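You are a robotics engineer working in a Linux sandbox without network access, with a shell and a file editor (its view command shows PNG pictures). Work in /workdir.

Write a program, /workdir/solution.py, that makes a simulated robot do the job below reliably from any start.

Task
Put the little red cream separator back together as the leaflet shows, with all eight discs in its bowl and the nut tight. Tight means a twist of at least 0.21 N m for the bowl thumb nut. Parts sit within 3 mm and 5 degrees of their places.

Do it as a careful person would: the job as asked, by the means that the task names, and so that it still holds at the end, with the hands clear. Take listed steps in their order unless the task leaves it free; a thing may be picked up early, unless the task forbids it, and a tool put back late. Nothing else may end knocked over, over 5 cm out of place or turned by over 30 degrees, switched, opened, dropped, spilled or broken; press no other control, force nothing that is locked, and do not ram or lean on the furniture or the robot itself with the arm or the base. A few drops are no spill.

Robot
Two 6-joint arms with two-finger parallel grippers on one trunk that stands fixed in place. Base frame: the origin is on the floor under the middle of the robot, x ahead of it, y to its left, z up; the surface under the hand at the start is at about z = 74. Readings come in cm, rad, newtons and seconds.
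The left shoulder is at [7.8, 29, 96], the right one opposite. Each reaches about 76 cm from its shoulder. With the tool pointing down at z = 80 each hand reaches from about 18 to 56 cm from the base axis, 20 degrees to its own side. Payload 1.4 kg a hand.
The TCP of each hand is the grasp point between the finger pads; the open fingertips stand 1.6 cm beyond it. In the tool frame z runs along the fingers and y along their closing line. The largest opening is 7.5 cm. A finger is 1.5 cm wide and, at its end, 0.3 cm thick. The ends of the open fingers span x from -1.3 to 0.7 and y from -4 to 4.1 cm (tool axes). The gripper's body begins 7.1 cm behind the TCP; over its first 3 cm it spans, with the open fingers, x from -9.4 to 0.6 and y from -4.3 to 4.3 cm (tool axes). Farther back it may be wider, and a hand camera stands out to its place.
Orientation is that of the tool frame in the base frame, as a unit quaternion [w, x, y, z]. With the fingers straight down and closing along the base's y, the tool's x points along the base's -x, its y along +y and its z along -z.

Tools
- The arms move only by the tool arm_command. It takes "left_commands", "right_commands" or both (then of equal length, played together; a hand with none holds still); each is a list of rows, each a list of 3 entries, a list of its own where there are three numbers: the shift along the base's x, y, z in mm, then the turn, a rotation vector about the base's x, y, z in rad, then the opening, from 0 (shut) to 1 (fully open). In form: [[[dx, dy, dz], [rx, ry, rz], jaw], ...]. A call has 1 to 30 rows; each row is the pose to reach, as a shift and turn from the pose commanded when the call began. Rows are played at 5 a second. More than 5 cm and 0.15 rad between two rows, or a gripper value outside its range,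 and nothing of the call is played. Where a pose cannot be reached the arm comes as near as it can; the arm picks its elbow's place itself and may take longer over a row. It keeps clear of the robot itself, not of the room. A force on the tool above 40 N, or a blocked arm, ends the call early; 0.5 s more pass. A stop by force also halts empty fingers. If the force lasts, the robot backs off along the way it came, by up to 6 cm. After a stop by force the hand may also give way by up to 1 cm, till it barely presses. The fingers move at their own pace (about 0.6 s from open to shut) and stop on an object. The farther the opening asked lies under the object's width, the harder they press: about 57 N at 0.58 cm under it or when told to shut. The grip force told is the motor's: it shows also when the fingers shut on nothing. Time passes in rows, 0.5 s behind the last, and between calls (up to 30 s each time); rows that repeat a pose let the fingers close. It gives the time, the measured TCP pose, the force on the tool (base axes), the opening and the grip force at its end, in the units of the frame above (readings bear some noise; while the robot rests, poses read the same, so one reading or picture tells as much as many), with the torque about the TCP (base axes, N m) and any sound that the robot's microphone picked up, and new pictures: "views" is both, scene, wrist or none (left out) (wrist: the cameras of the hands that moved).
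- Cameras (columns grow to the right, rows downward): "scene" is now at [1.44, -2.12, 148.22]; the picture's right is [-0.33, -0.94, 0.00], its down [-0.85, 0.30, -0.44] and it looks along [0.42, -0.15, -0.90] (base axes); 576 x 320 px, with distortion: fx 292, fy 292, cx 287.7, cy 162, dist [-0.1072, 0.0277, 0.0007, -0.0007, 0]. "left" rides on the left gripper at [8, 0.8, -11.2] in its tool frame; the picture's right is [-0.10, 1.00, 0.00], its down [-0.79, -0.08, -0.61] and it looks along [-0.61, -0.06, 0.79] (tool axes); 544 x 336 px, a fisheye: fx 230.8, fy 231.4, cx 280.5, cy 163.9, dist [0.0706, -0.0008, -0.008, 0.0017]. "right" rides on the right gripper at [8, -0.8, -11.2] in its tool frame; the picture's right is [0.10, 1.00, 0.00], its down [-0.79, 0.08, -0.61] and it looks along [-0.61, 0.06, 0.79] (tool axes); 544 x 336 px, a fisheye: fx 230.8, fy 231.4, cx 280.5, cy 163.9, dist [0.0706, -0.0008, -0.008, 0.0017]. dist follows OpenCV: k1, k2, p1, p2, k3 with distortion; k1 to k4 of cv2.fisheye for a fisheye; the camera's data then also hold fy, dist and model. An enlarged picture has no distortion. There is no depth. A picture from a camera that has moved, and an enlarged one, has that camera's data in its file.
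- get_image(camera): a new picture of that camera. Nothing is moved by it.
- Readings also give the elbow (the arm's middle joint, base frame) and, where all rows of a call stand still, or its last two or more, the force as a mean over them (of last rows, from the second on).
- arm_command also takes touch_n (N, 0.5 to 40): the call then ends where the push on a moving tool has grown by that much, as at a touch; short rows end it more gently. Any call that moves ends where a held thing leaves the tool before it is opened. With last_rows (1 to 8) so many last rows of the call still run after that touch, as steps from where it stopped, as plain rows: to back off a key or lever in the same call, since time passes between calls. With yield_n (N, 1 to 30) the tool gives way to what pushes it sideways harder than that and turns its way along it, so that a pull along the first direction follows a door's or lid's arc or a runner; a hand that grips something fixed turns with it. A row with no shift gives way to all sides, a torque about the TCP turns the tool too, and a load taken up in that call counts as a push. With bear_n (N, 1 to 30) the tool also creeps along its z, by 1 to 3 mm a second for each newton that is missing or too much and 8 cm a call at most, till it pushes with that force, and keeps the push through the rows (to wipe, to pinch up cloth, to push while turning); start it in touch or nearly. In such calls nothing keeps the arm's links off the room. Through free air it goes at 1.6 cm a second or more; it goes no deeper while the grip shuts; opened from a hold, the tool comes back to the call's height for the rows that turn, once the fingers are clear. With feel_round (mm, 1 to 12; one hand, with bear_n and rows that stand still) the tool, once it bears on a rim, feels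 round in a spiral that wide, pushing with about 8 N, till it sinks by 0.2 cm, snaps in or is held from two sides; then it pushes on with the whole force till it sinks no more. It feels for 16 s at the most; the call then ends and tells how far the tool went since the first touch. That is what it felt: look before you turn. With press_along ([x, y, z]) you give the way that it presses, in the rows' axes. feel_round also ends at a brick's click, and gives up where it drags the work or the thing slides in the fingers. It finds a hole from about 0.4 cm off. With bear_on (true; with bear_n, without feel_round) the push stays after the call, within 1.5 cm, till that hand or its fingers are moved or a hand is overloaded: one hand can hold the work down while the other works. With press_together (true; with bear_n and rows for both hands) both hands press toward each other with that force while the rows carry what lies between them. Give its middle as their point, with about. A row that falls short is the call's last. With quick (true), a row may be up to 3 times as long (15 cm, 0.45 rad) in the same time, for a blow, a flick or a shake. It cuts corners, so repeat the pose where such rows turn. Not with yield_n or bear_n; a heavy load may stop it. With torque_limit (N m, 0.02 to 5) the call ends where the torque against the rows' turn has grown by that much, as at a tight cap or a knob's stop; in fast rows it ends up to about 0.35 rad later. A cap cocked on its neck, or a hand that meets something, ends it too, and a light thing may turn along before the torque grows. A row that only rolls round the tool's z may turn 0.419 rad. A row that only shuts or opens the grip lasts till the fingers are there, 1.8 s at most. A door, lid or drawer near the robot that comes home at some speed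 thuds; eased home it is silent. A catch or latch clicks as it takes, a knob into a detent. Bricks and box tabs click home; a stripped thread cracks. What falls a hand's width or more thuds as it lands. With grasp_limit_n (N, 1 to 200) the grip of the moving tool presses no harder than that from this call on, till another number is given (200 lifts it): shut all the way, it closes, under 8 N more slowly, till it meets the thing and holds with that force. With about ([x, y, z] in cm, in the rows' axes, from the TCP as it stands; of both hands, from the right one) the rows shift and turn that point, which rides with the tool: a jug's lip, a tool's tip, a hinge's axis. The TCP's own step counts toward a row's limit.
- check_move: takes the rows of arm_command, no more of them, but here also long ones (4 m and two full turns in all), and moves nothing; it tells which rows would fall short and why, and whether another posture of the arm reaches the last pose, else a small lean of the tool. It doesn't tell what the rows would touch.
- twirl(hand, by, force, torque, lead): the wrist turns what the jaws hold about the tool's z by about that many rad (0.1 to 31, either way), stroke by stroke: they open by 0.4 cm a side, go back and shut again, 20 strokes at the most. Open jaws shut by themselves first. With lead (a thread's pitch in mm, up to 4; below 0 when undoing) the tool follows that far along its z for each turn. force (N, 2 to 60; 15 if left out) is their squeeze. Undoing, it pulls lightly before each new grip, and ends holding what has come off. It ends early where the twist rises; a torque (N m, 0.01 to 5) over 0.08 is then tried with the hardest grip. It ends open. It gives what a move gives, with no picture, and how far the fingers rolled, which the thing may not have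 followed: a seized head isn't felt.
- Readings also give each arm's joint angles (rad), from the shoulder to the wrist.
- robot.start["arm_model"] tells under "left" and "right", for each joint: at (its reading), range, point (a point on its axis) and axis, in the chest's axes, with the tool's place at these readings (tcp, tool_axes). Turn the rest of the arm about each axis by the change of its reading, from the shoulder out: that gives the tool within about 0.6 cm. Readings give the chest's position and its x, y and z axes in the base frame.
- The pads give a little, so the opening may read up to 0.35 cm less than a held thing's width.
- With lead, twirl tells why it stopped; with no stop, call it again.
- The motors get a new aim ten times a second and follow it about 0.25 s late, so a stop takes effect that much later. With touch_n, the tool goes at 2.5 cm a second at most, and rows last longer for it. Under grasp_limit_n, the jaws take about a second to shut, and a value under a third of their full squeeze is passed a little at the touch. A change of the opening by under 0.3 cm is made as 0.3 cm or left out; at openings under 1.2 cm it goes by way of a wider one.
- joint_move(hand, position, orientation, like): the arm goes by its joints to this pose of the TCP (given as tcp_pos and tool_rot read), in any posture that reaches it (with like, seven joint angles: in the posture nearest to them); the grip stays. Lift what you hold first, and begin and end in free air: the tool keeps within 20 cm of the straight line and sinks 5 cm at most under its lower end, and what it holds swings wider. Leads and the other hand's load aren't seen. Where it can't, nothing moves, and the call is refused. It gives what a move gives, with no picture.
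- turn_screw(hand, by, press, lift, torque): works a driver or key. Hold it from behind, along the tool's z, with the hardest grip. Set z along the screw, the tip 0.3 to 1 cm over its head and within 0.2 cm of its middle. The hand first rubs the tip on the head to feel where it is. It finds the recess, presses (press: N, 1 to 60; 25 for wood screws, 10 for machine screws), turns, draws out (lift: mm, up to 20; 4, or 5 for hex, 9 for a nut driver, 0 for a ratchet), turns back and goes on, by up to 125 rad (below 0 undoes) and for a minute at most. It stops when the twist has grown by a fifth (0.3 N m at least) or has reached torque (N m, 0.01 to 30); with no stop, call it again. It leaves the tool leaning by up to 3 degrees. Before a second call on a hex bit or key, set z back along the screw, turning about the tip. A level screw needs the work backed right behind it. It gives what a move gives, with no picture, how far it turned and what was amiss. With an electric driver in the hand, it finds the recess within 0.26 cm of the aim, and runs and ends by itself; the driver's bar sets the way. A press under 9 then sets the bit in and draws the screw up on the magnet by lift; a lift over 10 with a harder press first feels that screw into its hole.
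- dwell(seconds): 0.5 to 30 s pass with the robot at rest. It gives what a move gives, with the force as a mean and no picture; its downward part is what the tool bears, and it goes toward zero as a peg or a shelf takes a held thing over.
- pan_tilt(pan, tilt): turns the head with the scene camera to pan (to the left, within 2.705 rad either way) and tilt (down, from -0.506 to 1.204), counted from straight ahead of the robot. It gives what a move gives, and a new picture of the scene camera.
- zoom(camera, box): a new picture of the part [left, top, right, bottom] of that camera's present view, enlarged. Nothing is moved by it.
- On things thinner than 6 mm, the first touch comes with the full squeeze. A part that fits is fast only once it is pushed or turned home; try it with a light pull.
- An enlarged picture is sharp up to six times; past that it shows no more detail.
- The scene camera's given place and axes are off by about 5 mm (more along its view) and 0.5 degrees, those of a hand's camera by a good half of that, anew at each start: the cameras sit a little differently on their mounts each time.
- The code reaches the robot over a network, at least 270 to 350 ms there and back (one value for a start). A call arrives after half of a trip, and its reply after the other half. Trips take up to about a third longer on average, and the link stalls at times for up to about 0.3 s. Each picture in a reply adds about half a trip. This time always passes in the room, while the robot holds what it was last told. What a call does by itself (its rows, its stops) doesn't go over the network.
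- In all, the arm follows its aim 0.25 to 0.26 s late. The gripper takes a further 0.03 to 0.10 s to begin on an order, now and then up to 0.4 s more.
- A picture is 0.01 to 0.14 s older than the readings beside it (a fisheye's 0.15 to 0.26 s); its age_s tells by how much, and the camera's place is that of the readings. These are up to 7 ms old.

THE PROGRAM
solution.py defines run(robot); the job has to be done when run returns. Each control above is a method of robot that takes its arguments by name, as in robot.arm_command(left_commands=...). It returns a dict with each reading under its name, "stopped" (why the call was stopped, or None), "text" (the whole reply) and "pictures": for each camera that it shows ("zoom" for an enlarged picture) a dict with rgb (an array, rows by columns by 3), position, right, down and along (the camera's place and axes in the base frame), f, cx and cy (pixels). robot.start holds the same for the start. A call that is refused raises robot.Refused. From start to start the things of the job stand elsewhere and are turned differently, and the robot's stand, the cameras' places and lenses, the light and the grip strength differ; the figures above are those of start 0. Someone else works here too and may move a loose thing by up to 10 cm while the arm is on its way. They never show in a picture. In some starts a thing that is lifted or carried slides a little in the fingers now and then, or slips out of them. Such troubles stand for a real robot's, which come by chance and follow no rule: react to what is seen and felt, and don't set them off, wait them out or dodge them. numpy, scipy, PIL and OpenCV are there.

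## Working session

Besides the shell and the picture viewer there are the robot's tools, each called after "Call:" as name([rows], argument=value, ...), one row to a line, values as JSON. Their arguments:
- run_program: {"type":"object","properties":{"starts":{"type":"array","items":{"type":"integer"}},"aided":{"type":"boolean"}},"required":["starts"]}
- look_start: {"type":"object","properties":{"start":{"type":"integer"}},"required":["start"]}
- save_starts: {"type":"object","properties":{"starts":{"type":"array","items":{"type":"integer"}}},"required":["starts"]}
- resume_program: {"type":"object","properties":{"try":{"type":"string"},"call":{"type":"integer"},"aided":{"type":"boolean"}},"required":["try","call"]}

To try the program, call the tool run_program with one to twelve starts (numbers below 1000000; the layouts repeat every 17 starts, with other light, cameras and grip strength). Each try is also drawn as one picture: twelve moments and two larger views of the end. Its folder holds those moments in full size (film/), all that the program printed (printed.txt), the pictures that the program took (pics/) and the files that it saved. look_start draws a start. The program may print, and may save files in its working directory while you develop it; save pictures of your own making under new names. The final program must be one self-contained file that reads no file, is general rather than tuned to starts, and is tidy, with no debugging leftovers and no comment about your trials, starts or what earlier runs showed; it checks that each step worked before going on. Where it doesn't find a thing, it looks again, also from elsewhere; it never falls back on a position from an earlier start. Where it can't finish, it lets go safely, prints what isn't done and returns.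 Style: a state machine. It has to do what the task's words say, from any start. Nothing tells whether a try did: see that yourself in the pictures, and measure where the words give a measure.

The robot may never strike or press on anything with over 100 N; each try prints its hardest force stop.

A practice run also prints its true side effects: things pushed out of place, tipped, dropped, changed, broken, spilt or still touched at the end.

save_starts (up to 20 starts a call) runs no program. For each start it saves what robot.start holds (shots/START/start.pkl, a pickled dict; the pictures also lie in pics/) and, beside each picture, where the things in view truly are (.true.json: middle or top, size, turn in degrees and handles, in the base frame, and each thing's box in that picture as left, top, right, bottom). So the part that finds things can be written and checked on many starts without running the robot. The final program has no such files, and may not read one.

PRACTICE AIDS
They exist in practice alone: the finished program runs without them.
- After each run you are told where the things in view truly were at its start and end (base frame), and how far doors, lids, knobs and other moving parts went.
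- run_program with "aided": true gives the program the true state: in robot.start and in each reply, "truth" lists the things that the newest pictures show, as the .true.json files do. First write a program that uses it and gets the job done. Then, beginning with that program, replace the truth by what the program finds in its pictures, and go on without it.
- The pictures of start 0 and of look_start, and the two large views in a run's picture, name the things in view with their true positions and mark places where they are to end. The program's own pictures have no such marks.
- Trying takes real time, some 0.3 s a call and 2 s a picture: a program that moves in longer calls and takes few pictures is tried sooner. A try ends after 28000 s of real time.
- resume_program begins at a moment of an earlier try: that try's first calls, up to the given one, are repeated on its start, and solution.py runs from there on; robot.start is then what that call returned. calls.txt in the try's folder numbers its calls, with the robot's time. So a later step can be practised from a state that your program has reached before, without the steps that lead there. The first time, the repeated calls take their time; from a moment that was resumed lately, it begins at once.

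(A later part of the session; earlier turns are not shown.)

```bash
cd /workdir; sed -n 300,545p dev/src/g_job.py
```

```text
        if options[0][0].support < 0.5:
            swings = np.linspace(-1, 1, 13) * (90 if self.part.kind.tumbles else 36) * DEG
            options += [fitted(angle, 3) for angle in swings]
        fit, body = max(options, key=lambda option: worth(*option))
        seen = worth(fit, body) > 0
        if seen:
            self.load.T = inverse(arm.tool) @ body.T
        self.note("measure", picture, fit, twist_to(held.T, body.T))
        return seen

    def measure_held(self):
        """Measures the tower and the held part.  Returns for each whether it was seen."""
        if not self.grips():
            raise Slipped
        picture, tower_seen = self.measure_tower(self.held)
        return tower_seen, self.measure_load(picture)

    def measure_placed(self, depth=0.0):
        """Measures the part that was let go, so deep under its seat or higher.  Returns whether it was seen."""
        world, part = self.world, self.part
        part.T = expected = lined_up(part.T, self.seat(-depth))
        middle = part.middle
        if part in world.parts:
            world.take_out(part)
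        picture, _ = self.measure_tower(part)
        world.parts.append(part)

        def fit_at(guess, scale):
            part.T = guess
            level = 0.03 if part.kind in (DISC, DIVIDER) else 0.12      # the tube guides these closely
            noise = spread(np.array([level, level, 0.2]) * scale, [2 * DEG * scale, 2 * DEG * scale, part.kind.turns])
            world.belief.renew(part, noise, self.support.rates(part.position))
            return world.fit(picture, part, tries=3)

        def likely(fit):
            """A leaning part has to show its outline and its colour well; for an upright one less will do."""
            body = Body(part.pieces, motion(fit.twist, part.middle) @ part.T)
            share = picture.coloured(picture.project(body.surface(picture.eye)), part.kind.colour).mean()
            offset = body.middle - middle
            if body.lean < 4 * DEG and np.linalg.norm(offset) < 0.3:
                shown = fit.support > 0.33 and share + fit.support > 0.65
            else:
                shown = fit.support > GOOD_FIT and share > 0.2 + 0.1 * (body.lean > 8 * DEG)
            return shown and -self.step.under < offset[2] < self.step.mouth + 1

        stuck = [raised(expected, height) for height in np.arange(0, self.step.mouth + 0.7, 1.2)]
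        if part.kind in (RING, NUT, FLOAT):
            stuck += [pose(middle - Body(part.pieces, T).middle) @ T
                      for T in part.kind.attitudes() if 0.3 < T[2, 2] < 1]
        support, best = 0.0, None
        for scale, guesses in ((1, [expected]), (1, [raised(expected, 0.3)]), (3, stuck)):
            for guess in guesses if support < GOOD_FIT else ():
                fit = fit_at(guess, scale)[2]
                if fit.support > support and likely(fit):
                    support, best = fit.support, (guess, scale)
        part.T = expected
        if best:
            world.take_in(picture, *fit_at(*best))
        self.note("verify", picture, [(support, best[1])] if best else [], self.off_seat())
        return bool(best)

    # ------------------------------------------------------------ states: finding the parts

    def survey(self):
        world = self.world
        for arm in world.arms:
            arm.move([(arm.parked(), False, FAST)])
        for pan in (0.0, 0.6, -0.7):
            for _, guess in search(world.head.aim(pan, 1.0), STAND, pose((45, 0, MAT)), (30, 55), 2):
                centre = guess[:3, 3]
                pictures = [world.head.look(centre + [1, 0, 1], 60)]
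                world.admit(world.sightings(pictures[0], STAND, centre, (6, 6), False))
                if world.parts:
                    world.stand.seated, world.leaflet = True, Body(LEAFLET, world.stand.T)
                    pictures += [world.head.look(centre + [ahead, aside, 1], 60)
                                 for ahead in (-8, 9) for aside in (25, -30)]
                    complete = world.find_in(pictures, centre, (28, 60))
                    for part in world.parts:
                        part.sure |= bool(part.lean < 15 * DEG)
                    return self.choose if complete else self.look_elsewhere
        raise Failure("the stand is not found")

    def inspect(self):
        """Looks from close by which way up the part lies."""
        picture = self.look_at(self.part)
        found = picture and self.world.identify(picture, self.part)
        self.note("inspect", picture, found, *[(part.middle, part.lean / DEG) for part in self.world.parts[-1:]])
        if not found:
            self.setback("is not where it seemed to be")
        return self.choose if found else self.look_around

    def look_around(self):
        """Looks for a lost part near its last place, with the scene camera and then from close by."""
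        world, kind = self.world, self.part.kind
        if self.part in world.parts:
            world.take_out(self.part)
            world.doubts.append(self.part.middle)
        if self.part.sure or self.lost_at is None:
            self.lost_at = self.part.middle * [1, 1, 0] + UP * MAT
        self.turned = None
        self.park(self.arm)
        picture = world.head.look(self.lost_at, 50)
        found = world.find_in([picture], self.lost_at, (14, 14))
        self.note("around", picture, found, *[(part.middle, part.lean / DEG) for part in world.parts[-1:]])
        if not found and kind.tumbles:
            picture = self.look_at(Part(kind, pose(self.lost_at)))
            found = picture and world.find_in([picture], self.lost_at, (8, 8))
            self.note("near", picture, found, *[(part.middle, part.lean / DEG) for part in world.parts[-1:]])
        return self.choose if found else self.look_elsewhere

    def look_elsewhere(self):
        """Searches the whole table with the scene camera."""
        world = self.world
        for arm in world.arms:
            self.park(arm)
        for offset in ((-14, 34), (14, 34), (-14, -42), (12, -42), (-14, 0), (14, 0), (0, 58), (0, -64)):
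            centre = world.stand.position + (*offset, 1)
            picture = world.head.look(centre, 60)
            self.note("elsewhere", picture, [kind.name for kind in world.missing()])
            if world.find_in([picture], centre, (20, 30)):
                return self.choose
        return self.look_closely

    def look_closely(self):
        """Looks with the hand cameras into the places that are hidden from the scene camera."""
        world = self.world
        for arm in world.arms:
            self.take_over(arm)
            for view in ((18, 0, 40, 25), (38, 8, 0, 25)):
                self.overlook(*view)
                pictures = [arm.look_round(), arm.enlarged((172, 100), 100), arm.enlarged((372, 100), 100)]
                self.note("closely", pictures[0], [kind.name for kind in world.missing()])
                if world.find_in(pictures, arm.tool[:3, 3] * [1, 1, 0] + [8, 0, MAT], (24, 28)):
                    return self.choose
        if not (self.candidates() or world.doubts):
            raise Failure(f"the {self.step.kind.name} is not found")
        world.doubts = []
        return self.choose

    def look_for_tower(self):
        """The tower is not under the hand; someone may have moved it."""
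        self.setback("can't be lined up, for the separator is not seen")
        self.park(self.arm)
        found = self.world.find_tower()
        self.note("tower found", found, self.world.stand.position)
        return self.carry if found else self.put_back

    # ------------------------------------------------------------ states: taking a part to its seat

    def choose(self):
        """Picks the part, the arm and the grip for the next step."""
        if not self.steps:
            return self.finish
        if not self.candidates():
            return self.look_elsewhere
        for self.part in sorted(self.candidates(), key=lambda part: level_distance(part.position, self.seat()[:3, 3])):
            if not (self.part.sure or self.world.on_tower(self.part)):
                return self.inspect
            plan = self.choose_plan()
            if plan:
                self.plan = plan
                needed = self.world.arms if plan.target is None else [plan.arm]
                unready = [arm for arm in needed if not arm.calibrated]
                self.take_over(unready[0] if unready else plan.arm)
                return self.choose if unready else self.approach
        self.setback("can't be brought to its place by either arm")
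        return self.look_around

    def approach(self):
        """Brings the open hand over the part and measures where that is."""
        world, arm, part = self.world, self.arm, self.part
        self.travel(arm, raised(part.T @ self.plan.hold, pick_rise(part)), opening=self.grip.opening)
        picture = arm.look(part.points())
        fit = world.observe(picture, part, tries=3)
        if fit.support < part.good_fit:
            world.belief.loosen(part, world.resting_spread(part, True))
            fit = world.observe(picture, part, tries=5)
        self.note("approach", picture, fit)
        if fit.support < part.good_fit:
            self.setback("is not where it was")
            self.failed_plans.append(self.plan)
            return self.verify if world.on_tower(part) else self.look_around
        return self.grasp

    def grasp(self):
        world, arm, part, grip = self.world, self.arm, self.part, self.grip
        goal = self.grip_pose()
        high, low = [pose((part.axis if grip.wall else UP) * height) @ part.T @ self.plan.hold
                     for height in (pick_rise(part) - 0.5, over_grip(part, grip) + grip.depth + 0.4)]
        if arm.move([(high, True, BRISK), (low, True, BRISK)]):
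            raise Blocked
        arm.settle(low, (0.2, 0.6))
        arm.move([(goal, True, 0.8)], free=False)
        self.note("descend", twist_to(goal, arm.tool))
        if arm.tool[2, 3] - goal[2, 3] < 0.7:
            arm.settle(goal, (0.12, 0.2), 2)
            if grip.press:
                arm.move([(raised(goal, -grip.press), True, SLOW)], free=False)
            self.note("at grip", twist_to(goal, arm.tool))
            arm.set_opening(0, 2, grasp_limit_n=grip.force)
            self.note("closed", arm.width)
            if self.grips():
                return self.lift
            self.grip_higher += 0.15 if arm.width > grip.width else -0.1
        self.let_go(arm, grip.opening, pick_rise(part))
        self.setback("can't be gripped")
        self.failed_plans.append(self.plan)
        world.belief.loosen(part, world.resting_spread(part, True))
        part.doubt()
        return self.verify if world.on_tower(part) else self.choose

    def lift(self):
        world, arm, part = self.world, self.arm, self.part
        world.take_out(part)
        self.load = load_of(part, self.plan)
        nearly_seated = np.all(sizes(self.off_seat()) < (0.7, self.step.mouth + 0.3, 10 * DEG))
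        aside = way_out(world, arm, part)
        legs = [(pose(aside + 0.2 * UP) @ arm.tool, True, SLOW)] if aside.any() else []
        arm.move(legs + [(pose(aside + UP * (0.8 if nearly_seated else pick_rise(part))) @ arm.tool, True, 1.0)])
        self.note("lifted", arm.width)
        if not self.grips():
            raise Slipped
        return self.aim if nearly_seated else self.carry

    def hand_over(self):
        """The hand holds a fallen part out, and the other hand takes it the right way up."""
        world, giver, kind, opening = self.world, self.arm, self.part.kind, self.grip.opening
        seen = self.measure_load(giver.look(self.held.points()))
        exchange = seen and best_exchange(world, giver, self.load, kind, *self.delivery(GRIPS[kind]))
        if not exchange:
            self.setback("can't be turned over")
            return self.put_back
        offer, plan = exchange
        self.note("offer", offer[:3, 3], offer[:3, 2], plan.cost, angle_between(plan.hold[:3, 2], -UP) / DEG)
        self.travel(giver, offer)
        world.bracing, load = {giver: (giver.tool, giver.width)}, None
        with contextlib.suppress(Blocked, Slipped, self.robot.Refused):
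            load = self.receive(plan)
        if load:
            self.arm, self.plan, self.load = plan.arm, plan, load
        leaver, world.bracing = world.other_arm(self.arm), {self.arm: (self.arm.tool, self.arm.width)}
        try:
            leaver.set_opening(max(opening, plan.grip.opening), 2)
            leaver.move([(backed(leaver.tool, STAND_OFF), True, 1.0)])
            self.park(leaver)
        finally:
```

```bash
cd /workdir; cat dev/src/c_parts.py; ls runs | tail -30
```

```text
# ---------------------------------------------------------------- the parts

MAT = 74.9      # height of the mat that the parts lie on


def rod(radius, top, bottom=0.0):
    return Lathe([(0, bottom), (radius, bottom), (radius, top), (0, top)])


def stand_pieces():
    """The stand with its label, which is on the +x side."""
    body = Lathe([(0, 0), (6.78, 0), (6.78, 1.2), (5.6, 2), (5.2, 6), (5.2, 9), (4.6, 9), (4.6, 6), (1.1, 6),
                  (1.1, 6.4), (0.48, 6.4), (0.48, 7.55), (0.3, 7.8), (0, 7.8)], smooth=(3, 4, 7))
    arc = np.linspace(-32.2, 32.2, 13) * DEG
    lower, upper = Lathe.revolve((5.58, 2.81), arc), Lathe.revolve((5.34, 5.22), -arc)
    return solid(body) + solid(Wire([*lower, *upper, lower[0]], 0.25))


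def spout_pieces(height):
    """A spout with its tube along +x."""
    body = Lathe([(4.2, 0), (4.5, 0), (4.5, 0.7), (5.2, 0.7), (5.2, height - 0.05), (4.6, height), (4.6, 1.0),
                  (4.3, 1.0), (3.6, height - 1.2), (3.4, height - 1.2)], smooth=(1, 2, 6, 7))
    tube = Lathe([(0, 0), (0.94, 0), (0.8, 6.1), (0, 6.1)], smooth=(1,))
    return solid(body) + [(tube, pose((5.15, 0, 1.92), turn([0, 96.5 * DEG, 0])))]


def cone_pieces(top):
    return solid(Lathe([(0.75, 0.88), (1.09, 0.88), (2.3, 0), (2.42, 0), (2.42, 0.22), (1.1, 1.2)]
                       + [(1.1, top)] * (top > 1.2) + [(0.75, top)], smooth=(2,)))


PEG = solid(Lathe([(0, 0), (0.9, 0), (0.9, 2.1), (0.6, 2.1), (0.6, 3.0), (0.45, 3.2), (0, 3.2)]))
BARS = [(rod(0.38, 6.95), pose((3.47, side * 1.77, 0.62), turn([0, -90 * DEG, 0]))) for side in (-1, 1)]
SOCKET = solid(rod(1.4, 3.5))
LEAFLET = solid(Block([(-19.5 - back - z / 5, y, z) for back in (0, 8) for y in (-20, 20) for z in (-1, 29)]))

COLOURS = {
    "red": lambda r, g, b: r > 1.7 * np.maximum(g, b),
    "blue": lambda r, g, b: b > 1.35 * r,
    "yellow": lambda r, g, b: (g > 1.55 * b) & (r < 1.6 * g),
    "white": lambda r, g, b: (g > 110) & (r < 1.3 * b) & (b < 1.15 * r),
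    "steel": lambda r, g, b: (r < 1.4 * b) & (b < 1.3 * r) & (g > 30),
    "black": lambda r, g, b: np.maximum(r, g) < 75,
}


@dataclass(eq=False)
class Kind:
    name: str
    pieces: list
    colour: str
    rest: float = 0.0       # height over the mat at which its holder bears it
    holder: list = None
    count: int = 1
    most_lean: float = 180  # at which it is looked for; a part with two like faces never leans over 90 degrees

    @property
    def shape(self):
        return self.pieces[0][0]

    @property
    def tumbles(self):
        """Whether it may come to lie on its side or upside down."""
        return self.most_lean > 30

    @property
    def turns(self):
        """How far a turn about its axis is open to a fit: only a tube or a label shows it."""
        return (3 if len(self.pieces) > 1 else 0.01) * DEG

    def attitudes(self):
        """Poses in which it may lean or lie, with its middle over the origin and its lowest point at height 0."""
        step = np.clip(1.1 / np.hypot(self.shape.radius, self.shape.height / 2), 13 * DEG, 20 * DEG)
        for lean in np.linspace(0, self.most_lean * DEG, round(self.most_lean * DEG / step) + 1):
            body = Body(solid(self.shape), pose(rotation=turn([0, lean, 0])))
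            lying = pose(-np.r_[body.middle[:2], body.bottom]) @ body.T
            yield from spin(np.linspace(0, TURN, max(1, round(TURN * np.sin(lean) / step)), endpoint=False)) @ lying


STAND = Kind("stand", stand_pieces(), "red", most_lean=0)
BASE = Kind("bowl base", solid(Lathe(
    [(0, 0), (1.4, 0), (1.4, 1.8), (3.1, 1.8), (3.1, 2.4), (2.53, 2.4), (2.4, 2.8), (1.1, 2.8), (1.1, 3.7),
     (0.7, 3.7), (0.7, 9.58), (0.55, 9.77), (0, 9.77)])), "steel")
RING = Kind("bowl ring", solid(Lathe([(2.56, 0), (2.94, 0), (2.93, 0.35), (2.57, 0.35)])), "black", 1.0, BARS,
            most_lean=60)
DISC = Kind("cone disc", cone_pieces(1.2), "steel", 1.2, PEG, 8)
DIVIDER = Kind("dividing disc", cone_pieces(2.2), "white", 1.2, PEG)
HOOD = Kind("bowl hood", solid(Lathe(
    [(0.73, 5.2), (2.65, 3.8), (2.65, 0), (2.95, 0), (2.95, 4), (1.6, 5.2), (1.6, 6), (0.73, 6)],
    smooth=(0, 1))), "steel")
NUT = Kind("thumb nut", solid(Lathe([(0.72, 0), (1.45, 0), (1.55, 0.1), (1.55, 1.1), (1.45, 1.2), (0.72, 1.2)])),
           "yellow", most_lean=90)
SKIM_SPOUT = Kind("skim milk spout", spout_pieces(5.2), "blue", most_lean=26)
CREAM_SPOUT = Kind("cream spout", spout_pieces(4.2), "yellow", most_lean=26)
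CHAMBER = Kind("float chamber", solid(Lathe(
    [(0, 0), (4.5, 0), (4.5, 0.7), (5.2, 0.7), (5.2, 4.24), (4.57, 4.3), (4.57, 0.9), (3.2, 0.9), (3.2, 2.31),
     (2.97, 2.45), (2.95, 0.9), (0, 0.9)], smooth=(1, 2, 6, 7))), "white", most_lean=26)
FLOAT = Kind("float", solid(Lathe(
    [(0, 0), (2.4, 0), (2.76, 0.33), (2.76, 1.07), (2.62, 1.22), (0.69, 1.2), (0.69, 2.3), (0.59, 2.48), (0, 2.48)],
    smooth=(1, 3, 6))), "red")
TANK = Kind("tank", solid(Lathe(
    [(0, 0), (4.5, 0), (4.5, 0.7), (5.02, 0.7), (6.87, 3.75), (6.87, 8.4), (7.05, 8.7), (6.59, 8.7), (6.55, 3.9),
     (4.91, 1.1), (1.17, 1.1), (1.17, 3.4), (0.81, 3.4), (0.55, 3.0), (0.55, 1.1), (0, 1.1)],
    smooth=(1, 2, 4, 5, 8, 10, 13, 14))), "steel", most_lean=26)
PLUG = Kind("plug", solid(Lathe(
    [(0, 0), (0.24, 0), (0.5, 0.38), (0.5, 8.29), (1.1, 8.29), (1.1, 9.64), (0.88, 9.8), (0, 9.8)], smooth=(2, 5))),
    "black", 0.0, SOCKET)
KINDS = [STAND, SKIM_SPOUT, CREAM_SPOUT, TANK, CHAMBER, BASE, DIVIDER, DISC, HOOD, RING, FLOAT, PLUG, NUT]


# ---------------------------------------------------------------- the leaflet

@dataclass
class Grip:
    height: float           # of the contact on the part
    depth: float            # of the fingertips under the contact
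    width: float            # of what the fingers close on
    opening: float          # while they come and go
    force: float
    wall: float = 0.0       # radius of the wall that is pinched; 0 for a grip across the middle
    tilt: float = 12.0      # how far the tool best leans (degrees)
    press: float = 0.0      # how far the soft arm is told to press the fingertips on the table


GRIPS = {
    BASE: Grip(7.4, 1.3, 1.4, 3.6, 40),
    RING: Grip(0.17, 0.5, 5.9, 6.9, 18),
    DISC: Grip(0.11, 0.7, 4.84, 6.2, 15),
    DIVIDER: Grip(0.11, 0.7, 4.84, 6.2, 15),
    HOOD: Grip(2.9, 1.3, 5.9, 7.5, 25),
    NUT: Grip(0.75, 0.5, 3.0, 4.3, 25, tilt=0),
    SKIM_SPOUT: Grip(4.2, 0.5, 0.6, 1.45, 40, wall=4.9),
    CREAM_SPOUT: Grip(3.2, 0.5, 0.6, 1.45, 40, wall=4.9),
    CHAMBER: Grip(3.2, 0.5, 0.6, 1.8, 40, wall=4.9),
    FLOAT: Grip(2.0, 0.5, 1.36, 2.8, 15, tilt=20),
    TANK: Grip(7.4, 1.3, 0.47, 2.4, 55, wall=6.82, tilt=35),
    PLUG: Grip(8.95, 1.0, 2.2, 3.8, 30, tilt=35),
}
GIVING_GRIPS = {        # for a hand that holds a fallen part out to the other
    **GRIPS,
    BASE: Grip(2.1, 0.8, 6.2, 7.5, 40),
    FLOAT: Grip(0.7, 0.7, 5.52, 7.0, 15),
    PLUG: Grip(5.0, 0.6, 1.0, 2.8, 30),
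}
NUDGE = Grip(0.0, 0.55, 6.2, 7.1, 50)       # round the ring's seat
PINCH = Grip(0.17, 0.45, 0.38, 1.6, 20, wall=2.75)      # for the ring when it leans on something


@dataclass
class Step:
    kind: Kind
    on: Kind                # the part that guides it
    height: float           # of its seat over that part's foot
    mouth: float            # height over the seat at which it lands if it is out of line
    drop: float = 0.0       # height over the seat at which the fingers let go of it, to slide the rest of the way
    push: float = 0.5       # if they don't: how far the soft arm is told to press on
    bearing: float = None   # direction of a spout's tube, from the stand's front
    play: float = 0.25      # how far it may seem to be over or under its seat
    lean: float = 4.0       # how many degrees it may seem to lean there
    under: float = 0.25     # what seems to lie deeper than this under the seat is the part beneath
    short: float = 0.0      # how far short of the seat it is aimed, as the soft arm gives way outward when it presses
    aside: float = np.inf   # what ends farther than this beside the seat's axis has missed its guide


STEPS = [
    Step(BASE, STAND, 6.4, 1.4),
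    Step(RING, BASE, 2.4, 0.7, drop=0.1, play=0.14, lean=2.0, under=0.14),
    *[Step(DISC, BASE, 2.9 + 0.388 * k, 6.2 - 0.388 * k, drop=5.25 - 0.388 * k, under=0.12, aside=0.25)
      for k in range(8)],
    Step(DIVIDER, BASE, 6.0, 3.1, drop=2.15, under=0.12, aside=0.25),
    Step(HOOD, BASE, 2.8, 3.4),
    Step(NUT, BASE, 9.7, 0.3, push=0.2, play=0.3, under=1.0, aside=0.14),
    Step(SKIM_SPOUT, STAND, 8.3, 0.7, bearing=-60 * DEG),
    Step(CREAM_SPOUT, SKIM_SPOUT, 4.5, 0.7, bearing=60 * DEG),
    Step(CHAMBER, CREAM_SPOUT, 3.5, 0.7),
    Step(FLOAT, CHAMBER, 0.9, 1.4),
    Step(TANK, CHAMBER, 3.6, 0.7, short=0.2),
    Step(PLUG, TANK, 1.1, 2.3),
]
THREAD = 0.9        # how far the nut runs down from the top of the thread
TIGHT = 0.33        # N m; well over what is asked, as the reading is rough
FRICTION = 0.12     # N m; what the joints add to the reading of the twist


# ---------------------------------------------------------------- the gripper, in the tool frame

# The fingers' y counts outward from the pad.
FINGERTIP = np.array([(0.59, 1.18, -2.32), (0.55, 0.75, -1.19), (0.58, 0.27, 1.38), (0.52, 0.2, 1.58), (0.48, 0, 1.51),
                      (-0.51, 0, 1.46), (-1.49, 0, 0.46), (-2.38, 0, -0.58)])
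FINGER_ROOT = np.array([(0.8, 0, -5.7), (0.8, 2.6, -5.7), (-9.3, 0, -5.7), (-9.3, 2.0, -5.7)])
PALM = np.array(list(itertools.product((-9.4, 0.8), (-6, 6), (-5.7, -17))))


def pad_contact(depth, tilt):
    """The middle of the level line across the pads that lies this far over their lowest corner."""
    corner, *far_edge = FINGERTIP[4:] + [0, 0, 0.04]
    up, forward = -np.array([np.sin(tilt), 0, np.cos(tilt)]), np.array([-np.cos(tilt), 0, np.sin(tilt)])
    edge = np.array([corner, *far_edge]) - corner
    return corner + depth * up + forward * (np.interp(depth, edge @ up, edge @ forward) - depth * np.tan(tilt)) / 2


def both_fingers(points, opening):
    return [(points + [0, opening / 2, 0]) * [1, side, 1] for side in (-1, 1)]


def gripper_body(tool, opening, palm=True):
    corners = both_fingers(np.vstack([FINGERTIP, FINGER_ROOT]), opening) + [PALM] * palm
    return Body([(Block(points, 0.08), np.eye(4)) for points in corners], tool)


def finger_points(opening):
    """Points along the edges of the fingers."""
    tips = [(0.5, 0, 1.55), (0.5, 0.3, 1.55), (-0.5, 0, 1.5), (-0.5, 0.3, 1.5)]
    shares = np.array([0, 0.12, 0.25, 0.4, 0.55, 0.7, 0.85, 1])[:, None, None]
    return np.concatenate(both_fingers((tips + shares * (FINGER_ROOT - tips)).reshape(-1, 3), opening))


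def hand_balls(camera):
    """Centres and radii of balls that fill the gripper's body and its camera."""
    palm = [(x, y, -7.8, 1.5) for x in np.linspace(-8.2, -0.4, 4) for y in np.linspace(-4.8, 4.8, 5)]
    motor = [(-4.4, 0, z, 3.4) for z in (-11, -14, -17)]
    housing = camera[:3, 3] - 1.3 * camera[:3, 2]
    strut = [(*point, 0.8) for point in np.linspace((0, 0, -13), housing, 4)[:-1]]
    return np.array(palm + motor + strut + [(*housing, 2.0)])
033_start79
033_start81
033_start82
033_start84
034_start84
035_start84
036_start100
036_start101
036_start85
036_start86
036_start88
036_start89
036_start90
036_start92
036_start94
036_start95
036_start97
036_start99
037_start102
037_start103
037_start104
037_start105
037_start108
037_start109
037_start110
037_start111
037_start113
037_start115
037_start116
037_start118
```

```bash
cd /workdir; cat dev/lg.sh; ls dev/x*.py dev/hook* 2>/dev/null; grep -l HOOK dev/*.py; awk '/skim/{f=1} f' runs/037_start109/log.txt | head -60
```

```text
#!/bin/bash
# dev/lg.sh RUN [from-pattern] : compact log
sed -n "/${2:-.}/,\$p" /workdir/runs/$1/log.txt | grep -v 'travel None' | sed 's/-0\. /0 /g; s/-0\.\]/0]/g; s/\([0-9]\)\. /\1 /g; s/\([0-9]\)\.\]/\1]/g; s/\([ [(-]\)0\./\1./g; s/  */ /g; s/\[ /[/g; s/ \]/]/g' | cut -c1-190
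dev/x1.py
dev/x10.py
dev/x11.py
dev/x12.py
dev/x13.py
dev/x2.py
dev/x3.py
dev/x3p.py
dev/x4.py
dev/x5.py
dev/x6.py
dev/x7.py
dev/x8.py
dev/x9.py
dev/dbg.py
dev/x10.py
dev/x11.py
dev/x12.py
dev/x3.py
dev/x5.py
dev/x6.py
dev/x7.py
== step 13 skim milk spout right cost 3.7 tilt 5 at [ 33.   -34.47  74.89] lean 0
  [423 1111s] approach fit(0.83/522 [-0.14 -0.04 -0.02] [ 0.2 -0.  -0.8])
  [425 1115s] descend [ 0.12 -0.05  0.06] [-0.1 -0.  -0.2] F[0. 0. 1.] g0
  [426 1118s] at grip [-0.08 -0.02 -0.03] [-0.   0.  -0.1]
  [427 1120s] closed 0.54 F[ 0. -0.  0.] g34
  [428 1122s] lifted 0.54 F[ 0.  1. -3.] g34
  [431 1132s] tower fit(0.69/262 [ 0.02 -0.04  0.01] [-0.2 -0.   0. ]) fit(0.50/54 [-0.02  0.01 -0.03] [-0.1  0.1 -0. ])
  [431 1132s] measure fit(0.81/402 [-0.07  0.3   0.03] [-1.8 -1.3  0.7]) [0.02 0.23 0.15] [-1.8 -1.3  0.7]
  [431 1132s] room [1.29 1.69] [0.55 0.5 ]
  [433 1137s] tower fit(0.69/225 [ 0.01  0.13 -0.  ] [-0.4  0.   0.2]) fit(0.72/120 [-0.02 -0.03 -0.  ] [ 0.2 -0.1 -0. ])
  [433 1137s] measure fit(0.81/339 [-0.01 -0.    0.  ] [-0.1  0.   0. ]) [-0.01 -0.01  0.  ] [-0.1  0.   0. ]
  [433 1137s] room [1.28 1.68] [0.56 0.5 ]
  [433 1137s] aim 0.03 0.60 [ 0.03  0.01 -0.3 ] [ 0.4  0.4 -0.2]
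  [434 1140s] descend -0.50 [-0.02 -0.07 -0.01] [ 0.2 -0.2  0. ] F[-2. -0.  3.] g35
  [437 1144s] tower fit(0.71/187 [-0.02 -0.02  0.02] [-0.1  0.1  0. ]) fit(0.76/123 [-0.02 -0.01  0.01] [-0. -0. -0.])
  [437 1144s] verify 0.84 1 [-0.01  0.03  0.03] [-0.1  0.1  3.3]
== step 14 cream spout right cost 0.4 tilt 10 at [ 44.98 -34.5   74.9 ] lean 0
  [439 1150s] approach fit(0.87/533 [ 0.17 -0.02 -0.05] [-0.  -0.1 -0.2])
  [441 1154s] descend [-0.01 -0.04 -0.09] [-0.1  0.2 -0. ] F[-7.  1.  1.] g0
  [441 1154s] at grip [-0.01 -0.04 -0.09] [-0.1  0.2 -0. ]
  [442 1157s] closed 0.50 F[-2.  0.  1.] g35
  [443 1159s] lifted 0.54 F[ 6. -1. -2.] g35
  [445 1164s] tower fit(0.83/327 [ 0.06 -0.06  0.02] [ 0.   0.1 -0.2])
  [445 1164s] measure fit(0.81/430 [ 0.05 -0.03 -0.03] [ 1.3 -0.3 -2.3]) [0.26 0.03 0.07] [ 1.3 -0.3 -2.3]
  [445 1164s] room [2.05 3.  ] [0.52 0.46]
  [447 1167s] tower fit(0.76/239 [ 0.02 -0.05  0.02] [ 0.   0.  -0.1])
  [447 1167s] measure fit(0.82/428 [-0.01 -0.01  0.  ] [ 0.1  0.1 -0.1]) [-0.   -0.01  0.01] [ 0.1  0.1 -0.1]
  [447 1167s] room [2.05 2.99] [0.52 0.46]
  [447 1167s] aim 0.04 0.63 [-0.04 -0.   -0.21] [-0.1  0.1  0.6]
  [448 1170s] descend -0.50 [ 0.14  0.07 -0.02] [-0.  -0.5 -0.1] F[1. 0. 2.] g35
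  [451 1174s] tower fit(0.72/146 [ 0.02 -0.03  0.02] [-0.  -0.   0.1])
  [451 1174s] verify 0.83 1 [ 0.09  0.05 -0.01] [ 0.1 -0.1 -0.1]
== step 15 float chamber right cost 0.0 tilt 15 at [ 31.38 -64.52  75.15] lean 11
  [453 1181s] approach fit(0.69/439 [ 0.28 -0.48 -0.36] [-0.4 -0.3  0. ])
  [457 1190s] descend [-0.04 -0.22  0.09] [-0.1 -0.3 -0.1] F[-1.  1.  1.] g0
  [458 1192s] at grip [ 0.02  0.11 -0.03] [ 0.2 -0.1  0. ]
  [459 1194s] closed 0.50 F[-1.  1.  1.] g34
  [460 1196s] lifted 0.50 F[ 0. -1. -4.] g35
  [462 1202s] tower fit(0.75/192 [ 0.07 -0.03  0.04] [ 0.  -0.2  0.1])
  [462 1202s] measure fit(0.71/357 [ 0.05 -0.04 -0.03] [ 1.3 -0.4 -0.2]) [0.08 0.03 0.08] [ 1.3 -0.4 -0.2]
  [462 1202s] room [2.02 3.52] [0.5  0.44]
  [464 1204s] tower fit(0.72/162 [0.01 0.02 0.05] [ 0.  -0.2  0.1])
  [464 1204s] measure fit(0.71/357 [-0. -0.  0.] [0. 0. 0.]) [-0.01 -0.    0.01] [0. 0. 0.]
  [464 1204s] room [2.01 3.51] [0.5  0.44]
  [465 1208s] aim 0.10 0.23 [-0.04 -0.03 -0.06] [0.1 0.2 0. ]
  [466 1210s] descend -0.50 [ 0.04  0.01 -0.06] [-0.  -0.3 -0. ] F[ 3. -0.  3.] g34
  [469 1214s] tower fit(0.76/146 [ 0.   -0.04  0.06] [-0.2  0.3 -0.2])
  [469 1214s] verify 0.72 1 [ 0.    0.07 -0.04] [ 0.1 -0.3 -0. ]
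== step 16 float right cost 0.0 tilt 20 at [ 55.41 -32.46  74.9 ] lean 0
  [472 1224s] approach fit(0.58/146 [ 0.11  0.02 -0.05] [0.  0.2 0. ])
  [474 1228s] descend [ 0.01  0.04 -0.09] [ 0.   0.3 -0.1] F[0. 0. 1.] g0
  [474 1228s] at grip [ 0.01  0.04 -0.09] [ 0.   0.3 -0.1]
  [475 1230s] closed 1.30 F[-0.  0.  0.] g14
  [476 1232s] lifted 1.30 F[-0.  1. -1.] g13
  [478 1237s] tower fit(0.71/349 [ 0.08 -0.01  0.04] [ 0.1 -0.1 -0. ])
  [478 1237s] measure fit(0.62/112 [ 0.07  0.04 -0.02] [0.1 0.  0. ]) [ 0.07  0.04 -0.02] [0.1 0.  0. ]
  [478 1237s] room [1.83 3.08] [0.65 0.56]
  [480 1240s] tower fit(0.73/320 [-0.01  0.06 -0.  ] [ 0. -0.  0.])
  [480 1240s] measure fit(0.60/112 [-0.02  0.    0.02] [-0.1 -0.6  0. ]) [ 0.   -0.    0.02] [-0.1 -0.6  0. ]
  [480 1240s] room [1.83 3.07] [0.64 0.55]
```

```bash
cd /workdir; cat dev/src/f_plan.py
```

```text
# ---------------------------------------------------------------- choosing grips and ways

HEADINGS = np.arange(-180, 180, 10) * DEG
TILTS = np.arange(0, 61, 5) * DEG               # of the fingers against a part's axis
RIGHTING_TILTS = np.arange(-50, 61, 5) * DEG    # the same for a part that leans far
GIVING_TILTS = np.arange(100, 261, 10) * DEG    # and for one that is held out to the other hand
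CRUISE = MAT + 12.5         # nothing loose stands this tall
DECK = (16.5, 86.5)         # front and top of the plate that bears the arms
DETOUR = 6.0                # cost of setting a part down on its way, for the other arm
STAND_OFF = 6.0             # from which the hands come together to pass a part


@dataclass
class Plan:
    cost: float
    arm: Arm
    grip: Grip
    hold: np.ndarray        # the tool in the part's frame
    contact: np.ndarray     # where the pads touch the part, in the tool frame
    target: np.ndarray      # the part where it is put; None if it is handed over
    to_seat: bool = True    # or only to a place on the mat, for the other arm


def clearance(world, points, radii=0.0, without=()):
    """For each row of points, the least gap between balls round them and the things in the room."""
    gaps = (world.leaflet.distance(points) - radii).min(-1)
    low, high = points.reshape(-1, 3).min(0), points.reshape(-1, 3).max(0)
    for body in world.bodies(without):
        if level_distance(np.clip(body.middle, low, high), body.middle) < 19:
            gaps = np.minimum(gaps, (body.distance_from_above(points) - radii).min(-1))
    return gaps


def robot_clearance(world, arm, points, radii):
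    """For each row of points, the least gap between balls round them and the rest of the robot."""
    gaps = [np.maximum(points[..., 0] - DECK[0], points[..., 2] - DECK[1]),
            np.maximum(level_distance(points, arm.turret) - 5.5, points[..., 2] - 101)]
    for other, (tool, width) in world.bracing.items():
        if other is not arm:
            (centres,), other_radii = other.balls(tool[None])
            gaps.append((np.linalg.norm(points[..., None, :] - centres, axis=-1) - 1.25 * other_radii).min(-1))
            gaps.append(gripper_body(tool, width, palm=False).distance(points))
    return (np.min(gaps, 0) - radii).min(-1)


def hand_clearance(world, arm, tools, opening, touched=()):
    """Gap round the hand and wrist at each of the tool poses.  The fingers may come near what is touched."""
    centres, radii = arm.balls(tools)
    fingers = apply_all(tools, finger_points(opening))
    return np.min([clearance(world, centres, radii), clearance(world, fingers, without=touched),
                   robot_clearance(world, arm, centres, radii), robot_clearance(world, arm, fingers, 0.0),
                   (centres[..., 2] - radii).min(1) - MAT], 0)


def contact_at(grip, tilt):
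    return pad_contact(grip.depth, tilt if TILTS[0] <= tilt <= TILTS[-1] else 0.0)


def holds(grip, side=1, tilts=TILTS):
    """Tool poses in a part's frame: tilts by headings."""
    axes = tool_axes(*[angles.ravel() for angles in np.meshgrid(HEADINGS, tilts)]).reshape(len(tilts), -1, 3, 3)
    contacts = np.array([[contact_at(grip, tilt)] for tilt in tilts])
    return pose(UP * grip.height + side * grip.wall * axes[..., 1], axes) @ pose(-contacts)


def posture_costs(q, margin):
    costs = 4 * np.maximum(1 - margin / 0.3, 0) ** 2 + 0.6 * q[:, 5] ** 2 + 2.4 * (q[:, 4] - np.pi / 2) ** 2
    return np.where(margin > 0.03, costs, np.inf)


def gap_costs(gaps):
    return np.where(gaps > 0.2, 4 * np.maximum(1.3 - gaps, 0) ** 2, np.inf)


def pose_costs(world, arm, tools, rise, opening, touched):
    """How awkward it is to come down by rise to each of the tool poses; infinite where it can't be done."""
    shape, tools = tools.shape[:-2], tools.reshape(-1, 4, 4)
    q, margin = arm.joints_for(tools)
    costs = posture_costs(q, np.minimum(margin, arm.joints_for(raised(tools, rise))[1]))
    able = costs < np.inf
    if able.any():
        costs[able] += gap_costs(hand_clearance(world, arm, tools[able], opening, touched))
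    return costs.reshape(shape)


def lowest_tip(tools, opening):
    """The height of the fingers' lowest point at each of the tool poses."""
    return (tools[..., 2, :3] @ finger_points(opening).T).min(-1) + tools[..., 2, 3]


def floor_under(part):
    return min(MAT, part.bottom)


def grip_height(part, grip):
    return apply(part.T, UP * grip.height)[2]


def over_grip(part, grip):
    """How far the part reaches up over the place where it is gripped."""
    return part.kind.shape.height - grip.height if grip.wall else part.top - grip_height(part, grip)


def grip_for(part, grips=GRIPS):
    """The part's grip; a thin part that lies on the table is taken with the very tips."""
    if part.kind is RING and part.lean > 6 * DEG and part.bottom < MAT + 3:
        return PINCH
    grip = grips[part.kind]
    room = grip_height(part, grip) - floor_under(part)
    return replace(grip, depth=room, tilt=0, press=0.3 * (room < 0.6)) if room < grip.depth else grip


def pick_rise(part):
    """Height over the grip from which the hand looks at a part, and by which it lifts it."""
    return max(over_grip(part, GRIPS[part.kind]) + 3.0, 4.5 if part.kind is PLUG else 3.5)


def pick_costs(world, arm, part, grip, tools, failed):
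    """How awkward it is to take the part up with each of the holds; worse if a like plan has failed."""
    touched = [part, part.holder] + world.tower * world.on_tower(part)
    picks = part.T @ tools
    costs = pose_costs(world, arm, picks, pick_rise(part), grip.opening, touched)
    slope = 0.0 if grip.wall else np.abs(picks[..., 2, 1])
    sunk = np.maximum(floor_under(part) - lowest_tip(picks, grip.width), 0)
    costs += np.where((slope < 0.45) & (sunk < 0.5), 20 * slope ** 2 + 10 * sunk ** 2, np.inf)
    if part.kind is RING and part.holder:
        askew = np.abs(np.cos(HEADINGS + yaw_of(part.T) - yaw_of(part.holder.T)))
        costs += np.where(askew < 0.6, 30 * askew ** 2, np.inf)     # the fingers have to close between its bars
    for plan in failed:
        costs += 2.0 * (plan.arm is arm) * (np.linalg.norm((tools - plan.hold)[..., :3, :3], axis=(-2, -1)) < 0.5)
    return costs


def way_out(world, arm, part):
    """The level shift that draws a gripped part away from under its neighbour's rim."""
    shifts = np.vstack([np.zeros(3)] + [Lathe.revolve((reach, 0), HEADINGS[::3]) for reach in (1, 2, 3)])
    own, fingers = [clearance(world, points + shifts[:, None] + 0.2 * UP, without=world.fixtures)
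                    for points in (part.points(), apply(arm.tool, finger_points(arm.width)))]
    if own[0] > 0.8 or world.on_tower(part) or world.holders_at(part.position) and part.lean < 5 * DEG:
        return shifts[0]
    return shifts[np.argmax(np.minimum(own, fingers + 1).clip(None, 1.5) - 0.15 * np.linalg.norm(shifts, axis=1))]


def tilt_costs(grip, tilts):
    return ((tilts[:, None] / DEG - grip.tilt) / 15) ** 2


def cheapest(costs):
    return np.unravel_index(costs.argmin(), costs.shape)


def best_plan(world, arm, part, target, rise, keep_bearing, failed):
    """The best way for the arm to take the part to the target, or None."""
    grip, best = grip_for(part), None
    tilts = TILTS if grip.wall or part.lean < 25 * DEG else RIGHTING_TILTS
    for side in (-1, 1) if grip.wall else (1,):
        tools = holds(grip, side, tilts)
        puts = pose_costs(world, arm, target @ tools, rise, grip.opening, world.tower + [part])
        costs = pick_costs(world, arm, part, grip, tools, failed) + tilt_costs(grip, tilts)
        costs += puts if keep_bearing else puts.min(1, keepdims=True)
        if len(part.pieces) > 1:
            costs[:, -side * np.sin(HEADINGS) > 0.9] = np.inf       # the tube is there
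        tilt, heading = cheapest(costs)
        if costs[tilt, heading] < (best.cost if best else np.inf):
            turned = 0.0 if keep_bearing else HEADINGS[puts[tilt].argmin()] - HEADINGS[heading]
            best = Plan(costs[tilt, heading], arm, grip, tools[tilt, heading], contact_at(grip, tilts[tilt]),
                        target @ spin(turned))
    return best


def seat_costs(world, arm, kind, target, rise):
    """How awkward it is for the arm to bring a part down to the target with each of the usual holds."""
    grip = GRIPS[kind]
    return pose_costs(world, arm, target @ holds(grip), rise, grip.opening, world.tower) + tilt_costs(grip, TILTS)


def best_giving(world, arm, part, target, rise, failed):
    """The best way for the arm to take a fallen part up so that its top stays free for the other hand, or None."""
    grip = grip_for(part, GIVING_GRIPS)
    tools = holds(grip, 1, GIVING_TILTS)
    costs = pick_costs(world, arm, part, grip, tools, failed) + 4 * (1 - tools[..., 2, 2])
    costs += 8 * (1 + (part.T @ tools)[..., 2, 2])
    costs += min(seat_costs(world, world.other_arm(arm), part.kind, target, rise).min(), DETOUR)
    best = cheapest(costs)
    return Plan(costs[best], arm, grip, tools[best], contact_at(grip, np.pi), None) if costs[best] < np.inf else None


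def hands_gap(giver, giver_opening, taker, taker_opening, tools):
    """The gap between two hands, for each of the taker's tool poses in the giver's tool frame."""
    own, other = hand_balls(giver.mount), hand_balls(taker.mount)
    gaps = []
    for poses, opening, balls, near in ((tools, taker_opening, other, giver_opening),
                                        (inverse(tools), giver_opening, own, taker_opening)):
        body = gripper_body(np.eye(4), near)
        gaps += [body.distance(apply_all(poses, finger_points(opening))).min(1),
                 (body.distance(apply_all(poses, balls[:, :3])) - balls[:, 3]).min(1) - 1]
    between = np.linalg.norm(apply_all(tools, other[:, :3])[:, :, None] - own[:, :3], axis=-1)
    return np.min(gaps + [(between - other[:, 3:] - own[:, 3]).min((1, 2)) - 1], 0)


def best_exchange(world, giver, load, kind, target, rise):
    """Where the giver's tool best holds out its load, and the other arm's plan to take that to the target; or None."""
    taker, grip = world.other_arm(giver), GRIPS[kind]
    puts = seat_costs(world, taker, kind, target, rise)
    wishes = np.minimum(puts.min(1), DETOUR + (TILTS / (15 * DEG)) ** 2)[:, None]
    tools = (load.T @ holds(grip)).reshape(-1, 4, 4)
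    gaps = [hands_gap(giver, giver.width + wider, taker, opening, backed(tools, distance))
            for wider, opening, distance in ((0, grip.opening, 0), (0, grip.opening, 1.5), (1.4, grip.width, 0))]
    hold_costs = (gap_costs(np.min(gaps, 0)).reshape(len(TILTS), -1) + wishes).ravel()
    options = np.argsort(hold_costs + np.repeat(np.arange(len(TILTS)) % 2 * 100, len(HEADINGS)))[:40]
    places = np.array(list(itertools.product(range(26, 48, 7), range(-14, 15, 7), range(89, 112, 7))), float)
    axes = tool_axes(*np.array(list(itertools.product(range(-120, 121, 20), range(30, 111, 20)))).T * DEG)
    offers = (pose(places[:, None, None], axes[:, None]) @ spin(HEADINGS[::3])).reshape(-1, 4, 4)
    offer_costs = posture_costs(*giver.kinematics.solve(offers)) + 0.1 * (offers[:, 2, 3] - MAT)
    good = np.argsort(offer_costs)[:6000]
    offers = offers[good]
    costs = np.stack([posture_costs(*taker.kinematics.solve(offers @ tools[k])) + hold_costs[k] + offer_costs[good]
                      for k in options], 1)
    for ranks in np.split(np.argsort(costs, None)[:6000], 20):
        offer, option = np.unravel_index(ranks, costs.shape)
        takes = offers[offer] @ tools[options[option]]
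        totals = costs[offer, option] + sum(pose_costs(world, arm, backed(poses, back), 2.0, FULL_OPENING, ()) / 2
                                            for arm, poses in ((giver, offers[offer]), (taker, takes))
                                            for back in (0, STAND_OFF))
        if totals.min() < np.inf:
            tilt, heading = divmod(options[option[totals.argmin()]], len(HEADINGS))
            plan = Plan(puts[tilt].min(), taker, grip, holds(grip)[tilt, heading], contact_at(grip, TILTS[tilt]),
                        target @ spin(HEADINGS[puts[tilt].argmin()] - HEADINGS[heading]))
            return offers[offer[totals.argmin()]], plan
    return None


def best_view(world, part, attempt):
    """The arm and the tool pose from which it best looks at the part, however that lies; or None."""
    tilts = TILTS[:10:3]
    height = 2 * np.hypot(part.kind.shape.radius, part.kind.shape.height / 2) + 3 - (part.middle[2] - MAT)
    height = max(height, part.top - part.middle[2] + 5.5)
    tools = np.array([backed(pose(part.middle, tool_axes(HEADINGS, tilt)), height / np.cos(tilt)) for tilt in tilts])
    best = np.inf, None
    for arm in world.arms:
        costs = pose_costs(world, arm, tools, 2.0, FULL_OPENING, [part]) + (tilts[:, None] / (20 * DEG)) ** 2
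        costs += 1.5 * np.cos(3 * HEADINGS + 2 * attempt)       # from another side each time
        eyes = (tools @ arm.mount)[..., :3, 3].reshape(-1, 3)
        costs += 10 * sum(body.hides(eyes, part.middle + UP) for body in world.bodies([part])).reshape(costs.shape)
        best = min(best, (costs.min(), (arm, tools[cheapest(costs)])), key=lambda option: option[0])
    return best[1]


def free_places(world, part):
    """Places on the mat in front of the stand with room for the part and the fingers, best first."""
    places = world.stand.position + Lathe.revolve((12, 0), np.arange(120, 271, 10) * DEG)
    gaps = clearance(world, places[:, None] + UP, part.kind.shape.radius, without=[part])
    return [places[k] for k in np.argsort(0.01 * places[:, 1] - np.minimum(gaps, 3)) if gaps[k] > 1.5]


def resting_pose(world, arm, part, load):
    """Where the arm can set its load down as upright as may be: on a free place, or else where the part has been."""
    places = free_places(world, part)[:8]
    if not places:
        return part.T
    axes = tool_axes(*np.array(list(itertools.product(HEADINGS[::2], np.arange(-30, 46, 15) * DEG))).T)
    poses = pose(rotation=axes) @ load.T
    points = apply_all(poses, Body(load.pieces, np.eye(4)).points())
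    poses = pose(np.array(places)[:, None] - np.c_[points.mean(1)[:, :2], points[..., 2].min(1)]) @ poses
    costs = pose_costs(world, arm, poses @ inverse(load.T), 3.0, arm.width + 1.5, ())
    costs += 30 * np.minimum(1 - poses[..., 2, 2], 0.4) + 0.1 * np.arange(len(places))[:, None]
    return poses[cheapest(costs)] if costs.min() < np.inf else part.T


def best_nudge(world, ring, seat, attempt):
    """The arm and the tool pose, in the seat's frame, that best close along the ring's slope; or None."""
    tools = holds(NUDGE)
    slope = unit(ring.axis * [1, 1, 0]) @ turn(UP * np.sin(2 * attempt) * 10 * DEG)
    askew = 1 - ((seat @ tools)[..., :3, 1] @ slope) ** 2
    best = np.inf, None
    for arm in world.arms:
        costs = pose_costs(world, arm, seat @ tools, 5.0, NUDGE.opening, world.tower + [ring])
        costs += tilt_costs(NUDGE, TILTS) + 20 * askew
        best = min(best, (costs.min(), (arm, tools[cheapest(costs)])), key=lambda option: option[0])
    return best[1]


def best_stroke(world, arm, nut, touched):
    """The worth and the tool poses, in the nut's frame, of the arm's best clockwise stroke round the nut."""
    grip, best = GRIPS[NUT], (0.0, None)
    tools = holds(grip)[TILTS < 40 * DEG]
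    costs = pose_costs(world, arm, nut @ tools, 2.5, grip.opening, touched)
    for tilt, first in zip(*np.nonzero(costs < 6)):
        turns = np.arange(first, first - 19, -1)
        turns = turns[:np.r_[costs[tilt, turns] < 6, False].argmin()]
        worth = (len(turns) - 1) * (1 - 0.08 * costs[tilt, turns].mean()) * np.cos(TILTS[tilt])
        best = max(best, (worth, tools[tilt, turns]), key=lambda option: option[0])
    return best


def best_brace(world, hood, nut, touched):
    """The arm that holds the hood from the side, its tool pose in the hood's frame, and the arm that turns the nut."""
    best = 0.0, None
    for (arm, turner), (height, tilt) in itertools.product((world.arms, world.arms[::-1]),
                                                           ((1.2, 80), (1.5, 85), (2.4, 88))):
        tools = pose(UP * height, tool_axes(HEADINGS, tilt * DEG)) @ pose((0, 0, -0.85))
        costs = pose_costs(world, arm, hood.T @ tools, 5.0, FULL_OPENING, [hood])
        if costs.min() < np.inf:
            world.bracing = {arm: (hood.T @ tools[costs.argmin()], GRIPS[HOOD].width)}
            worth = best_stroke(world, turner, nut, touched)[0] / (1 + 0.06 * costs.min())
            best = max(best, (worth, (arm, tools[costs.argmin()], turner)), key=lambda option: option[0])
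            world.bracing = {}
    return best[1]


def route(world, arm, goal, load=None):
    """Legs that go up, across and down to the goal, as low as is safe.  load: a held body, in the tool frame."""
    start = arm.tool
    tips = np.vstack([finger_points(arm.width)] + ([load.points()] if load else []))
    best = -np.inf, None
    for extra in np.arange(0, 25, 3):
        rises = [np.clip(CRUISE + extra - apply(T, tips)[:, 2].min(), 0, 25) for T in (start, goal)]
        if level_distance(goal[:3, 3], start[:3, 3]) < 2.5:
            rises = [extra, extra]
        rises[1] = max(rises[1], 2.0 if load else 0.0)
        legs = [(raised(start, rises[0]), True, FAST), (raised(goal, rises[1]), False, FAST), (goal, True, BRISK)]
        joints = arm.trajectory(legs)
        tools = arm.calibration.true_poses(np.linspace(joints[:-1], joints[1:], 3)[:2].reshape(-1, 6), 0.0)
        tools = np.concatenate([[start, goal], tools])
        gaps = np.minimum(hand_clearance(world, arm, tools, arm.width), clearance(world, apply_all(tools, tips)))
        away = [level_distance(tools[:, :3, 3], T[:3, 3]) for T in (start, goal)]
        spare = (gaps - np.min([gaps[k] - 0.3 + 0.5 * away[k] for k in (0, 1)], 0).clip(None, 2.5)).min()
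        if spare >= 0:
            return legs
        best = max(best, (spare, legs), key=lambda option: option[0])
    return best[1]
```

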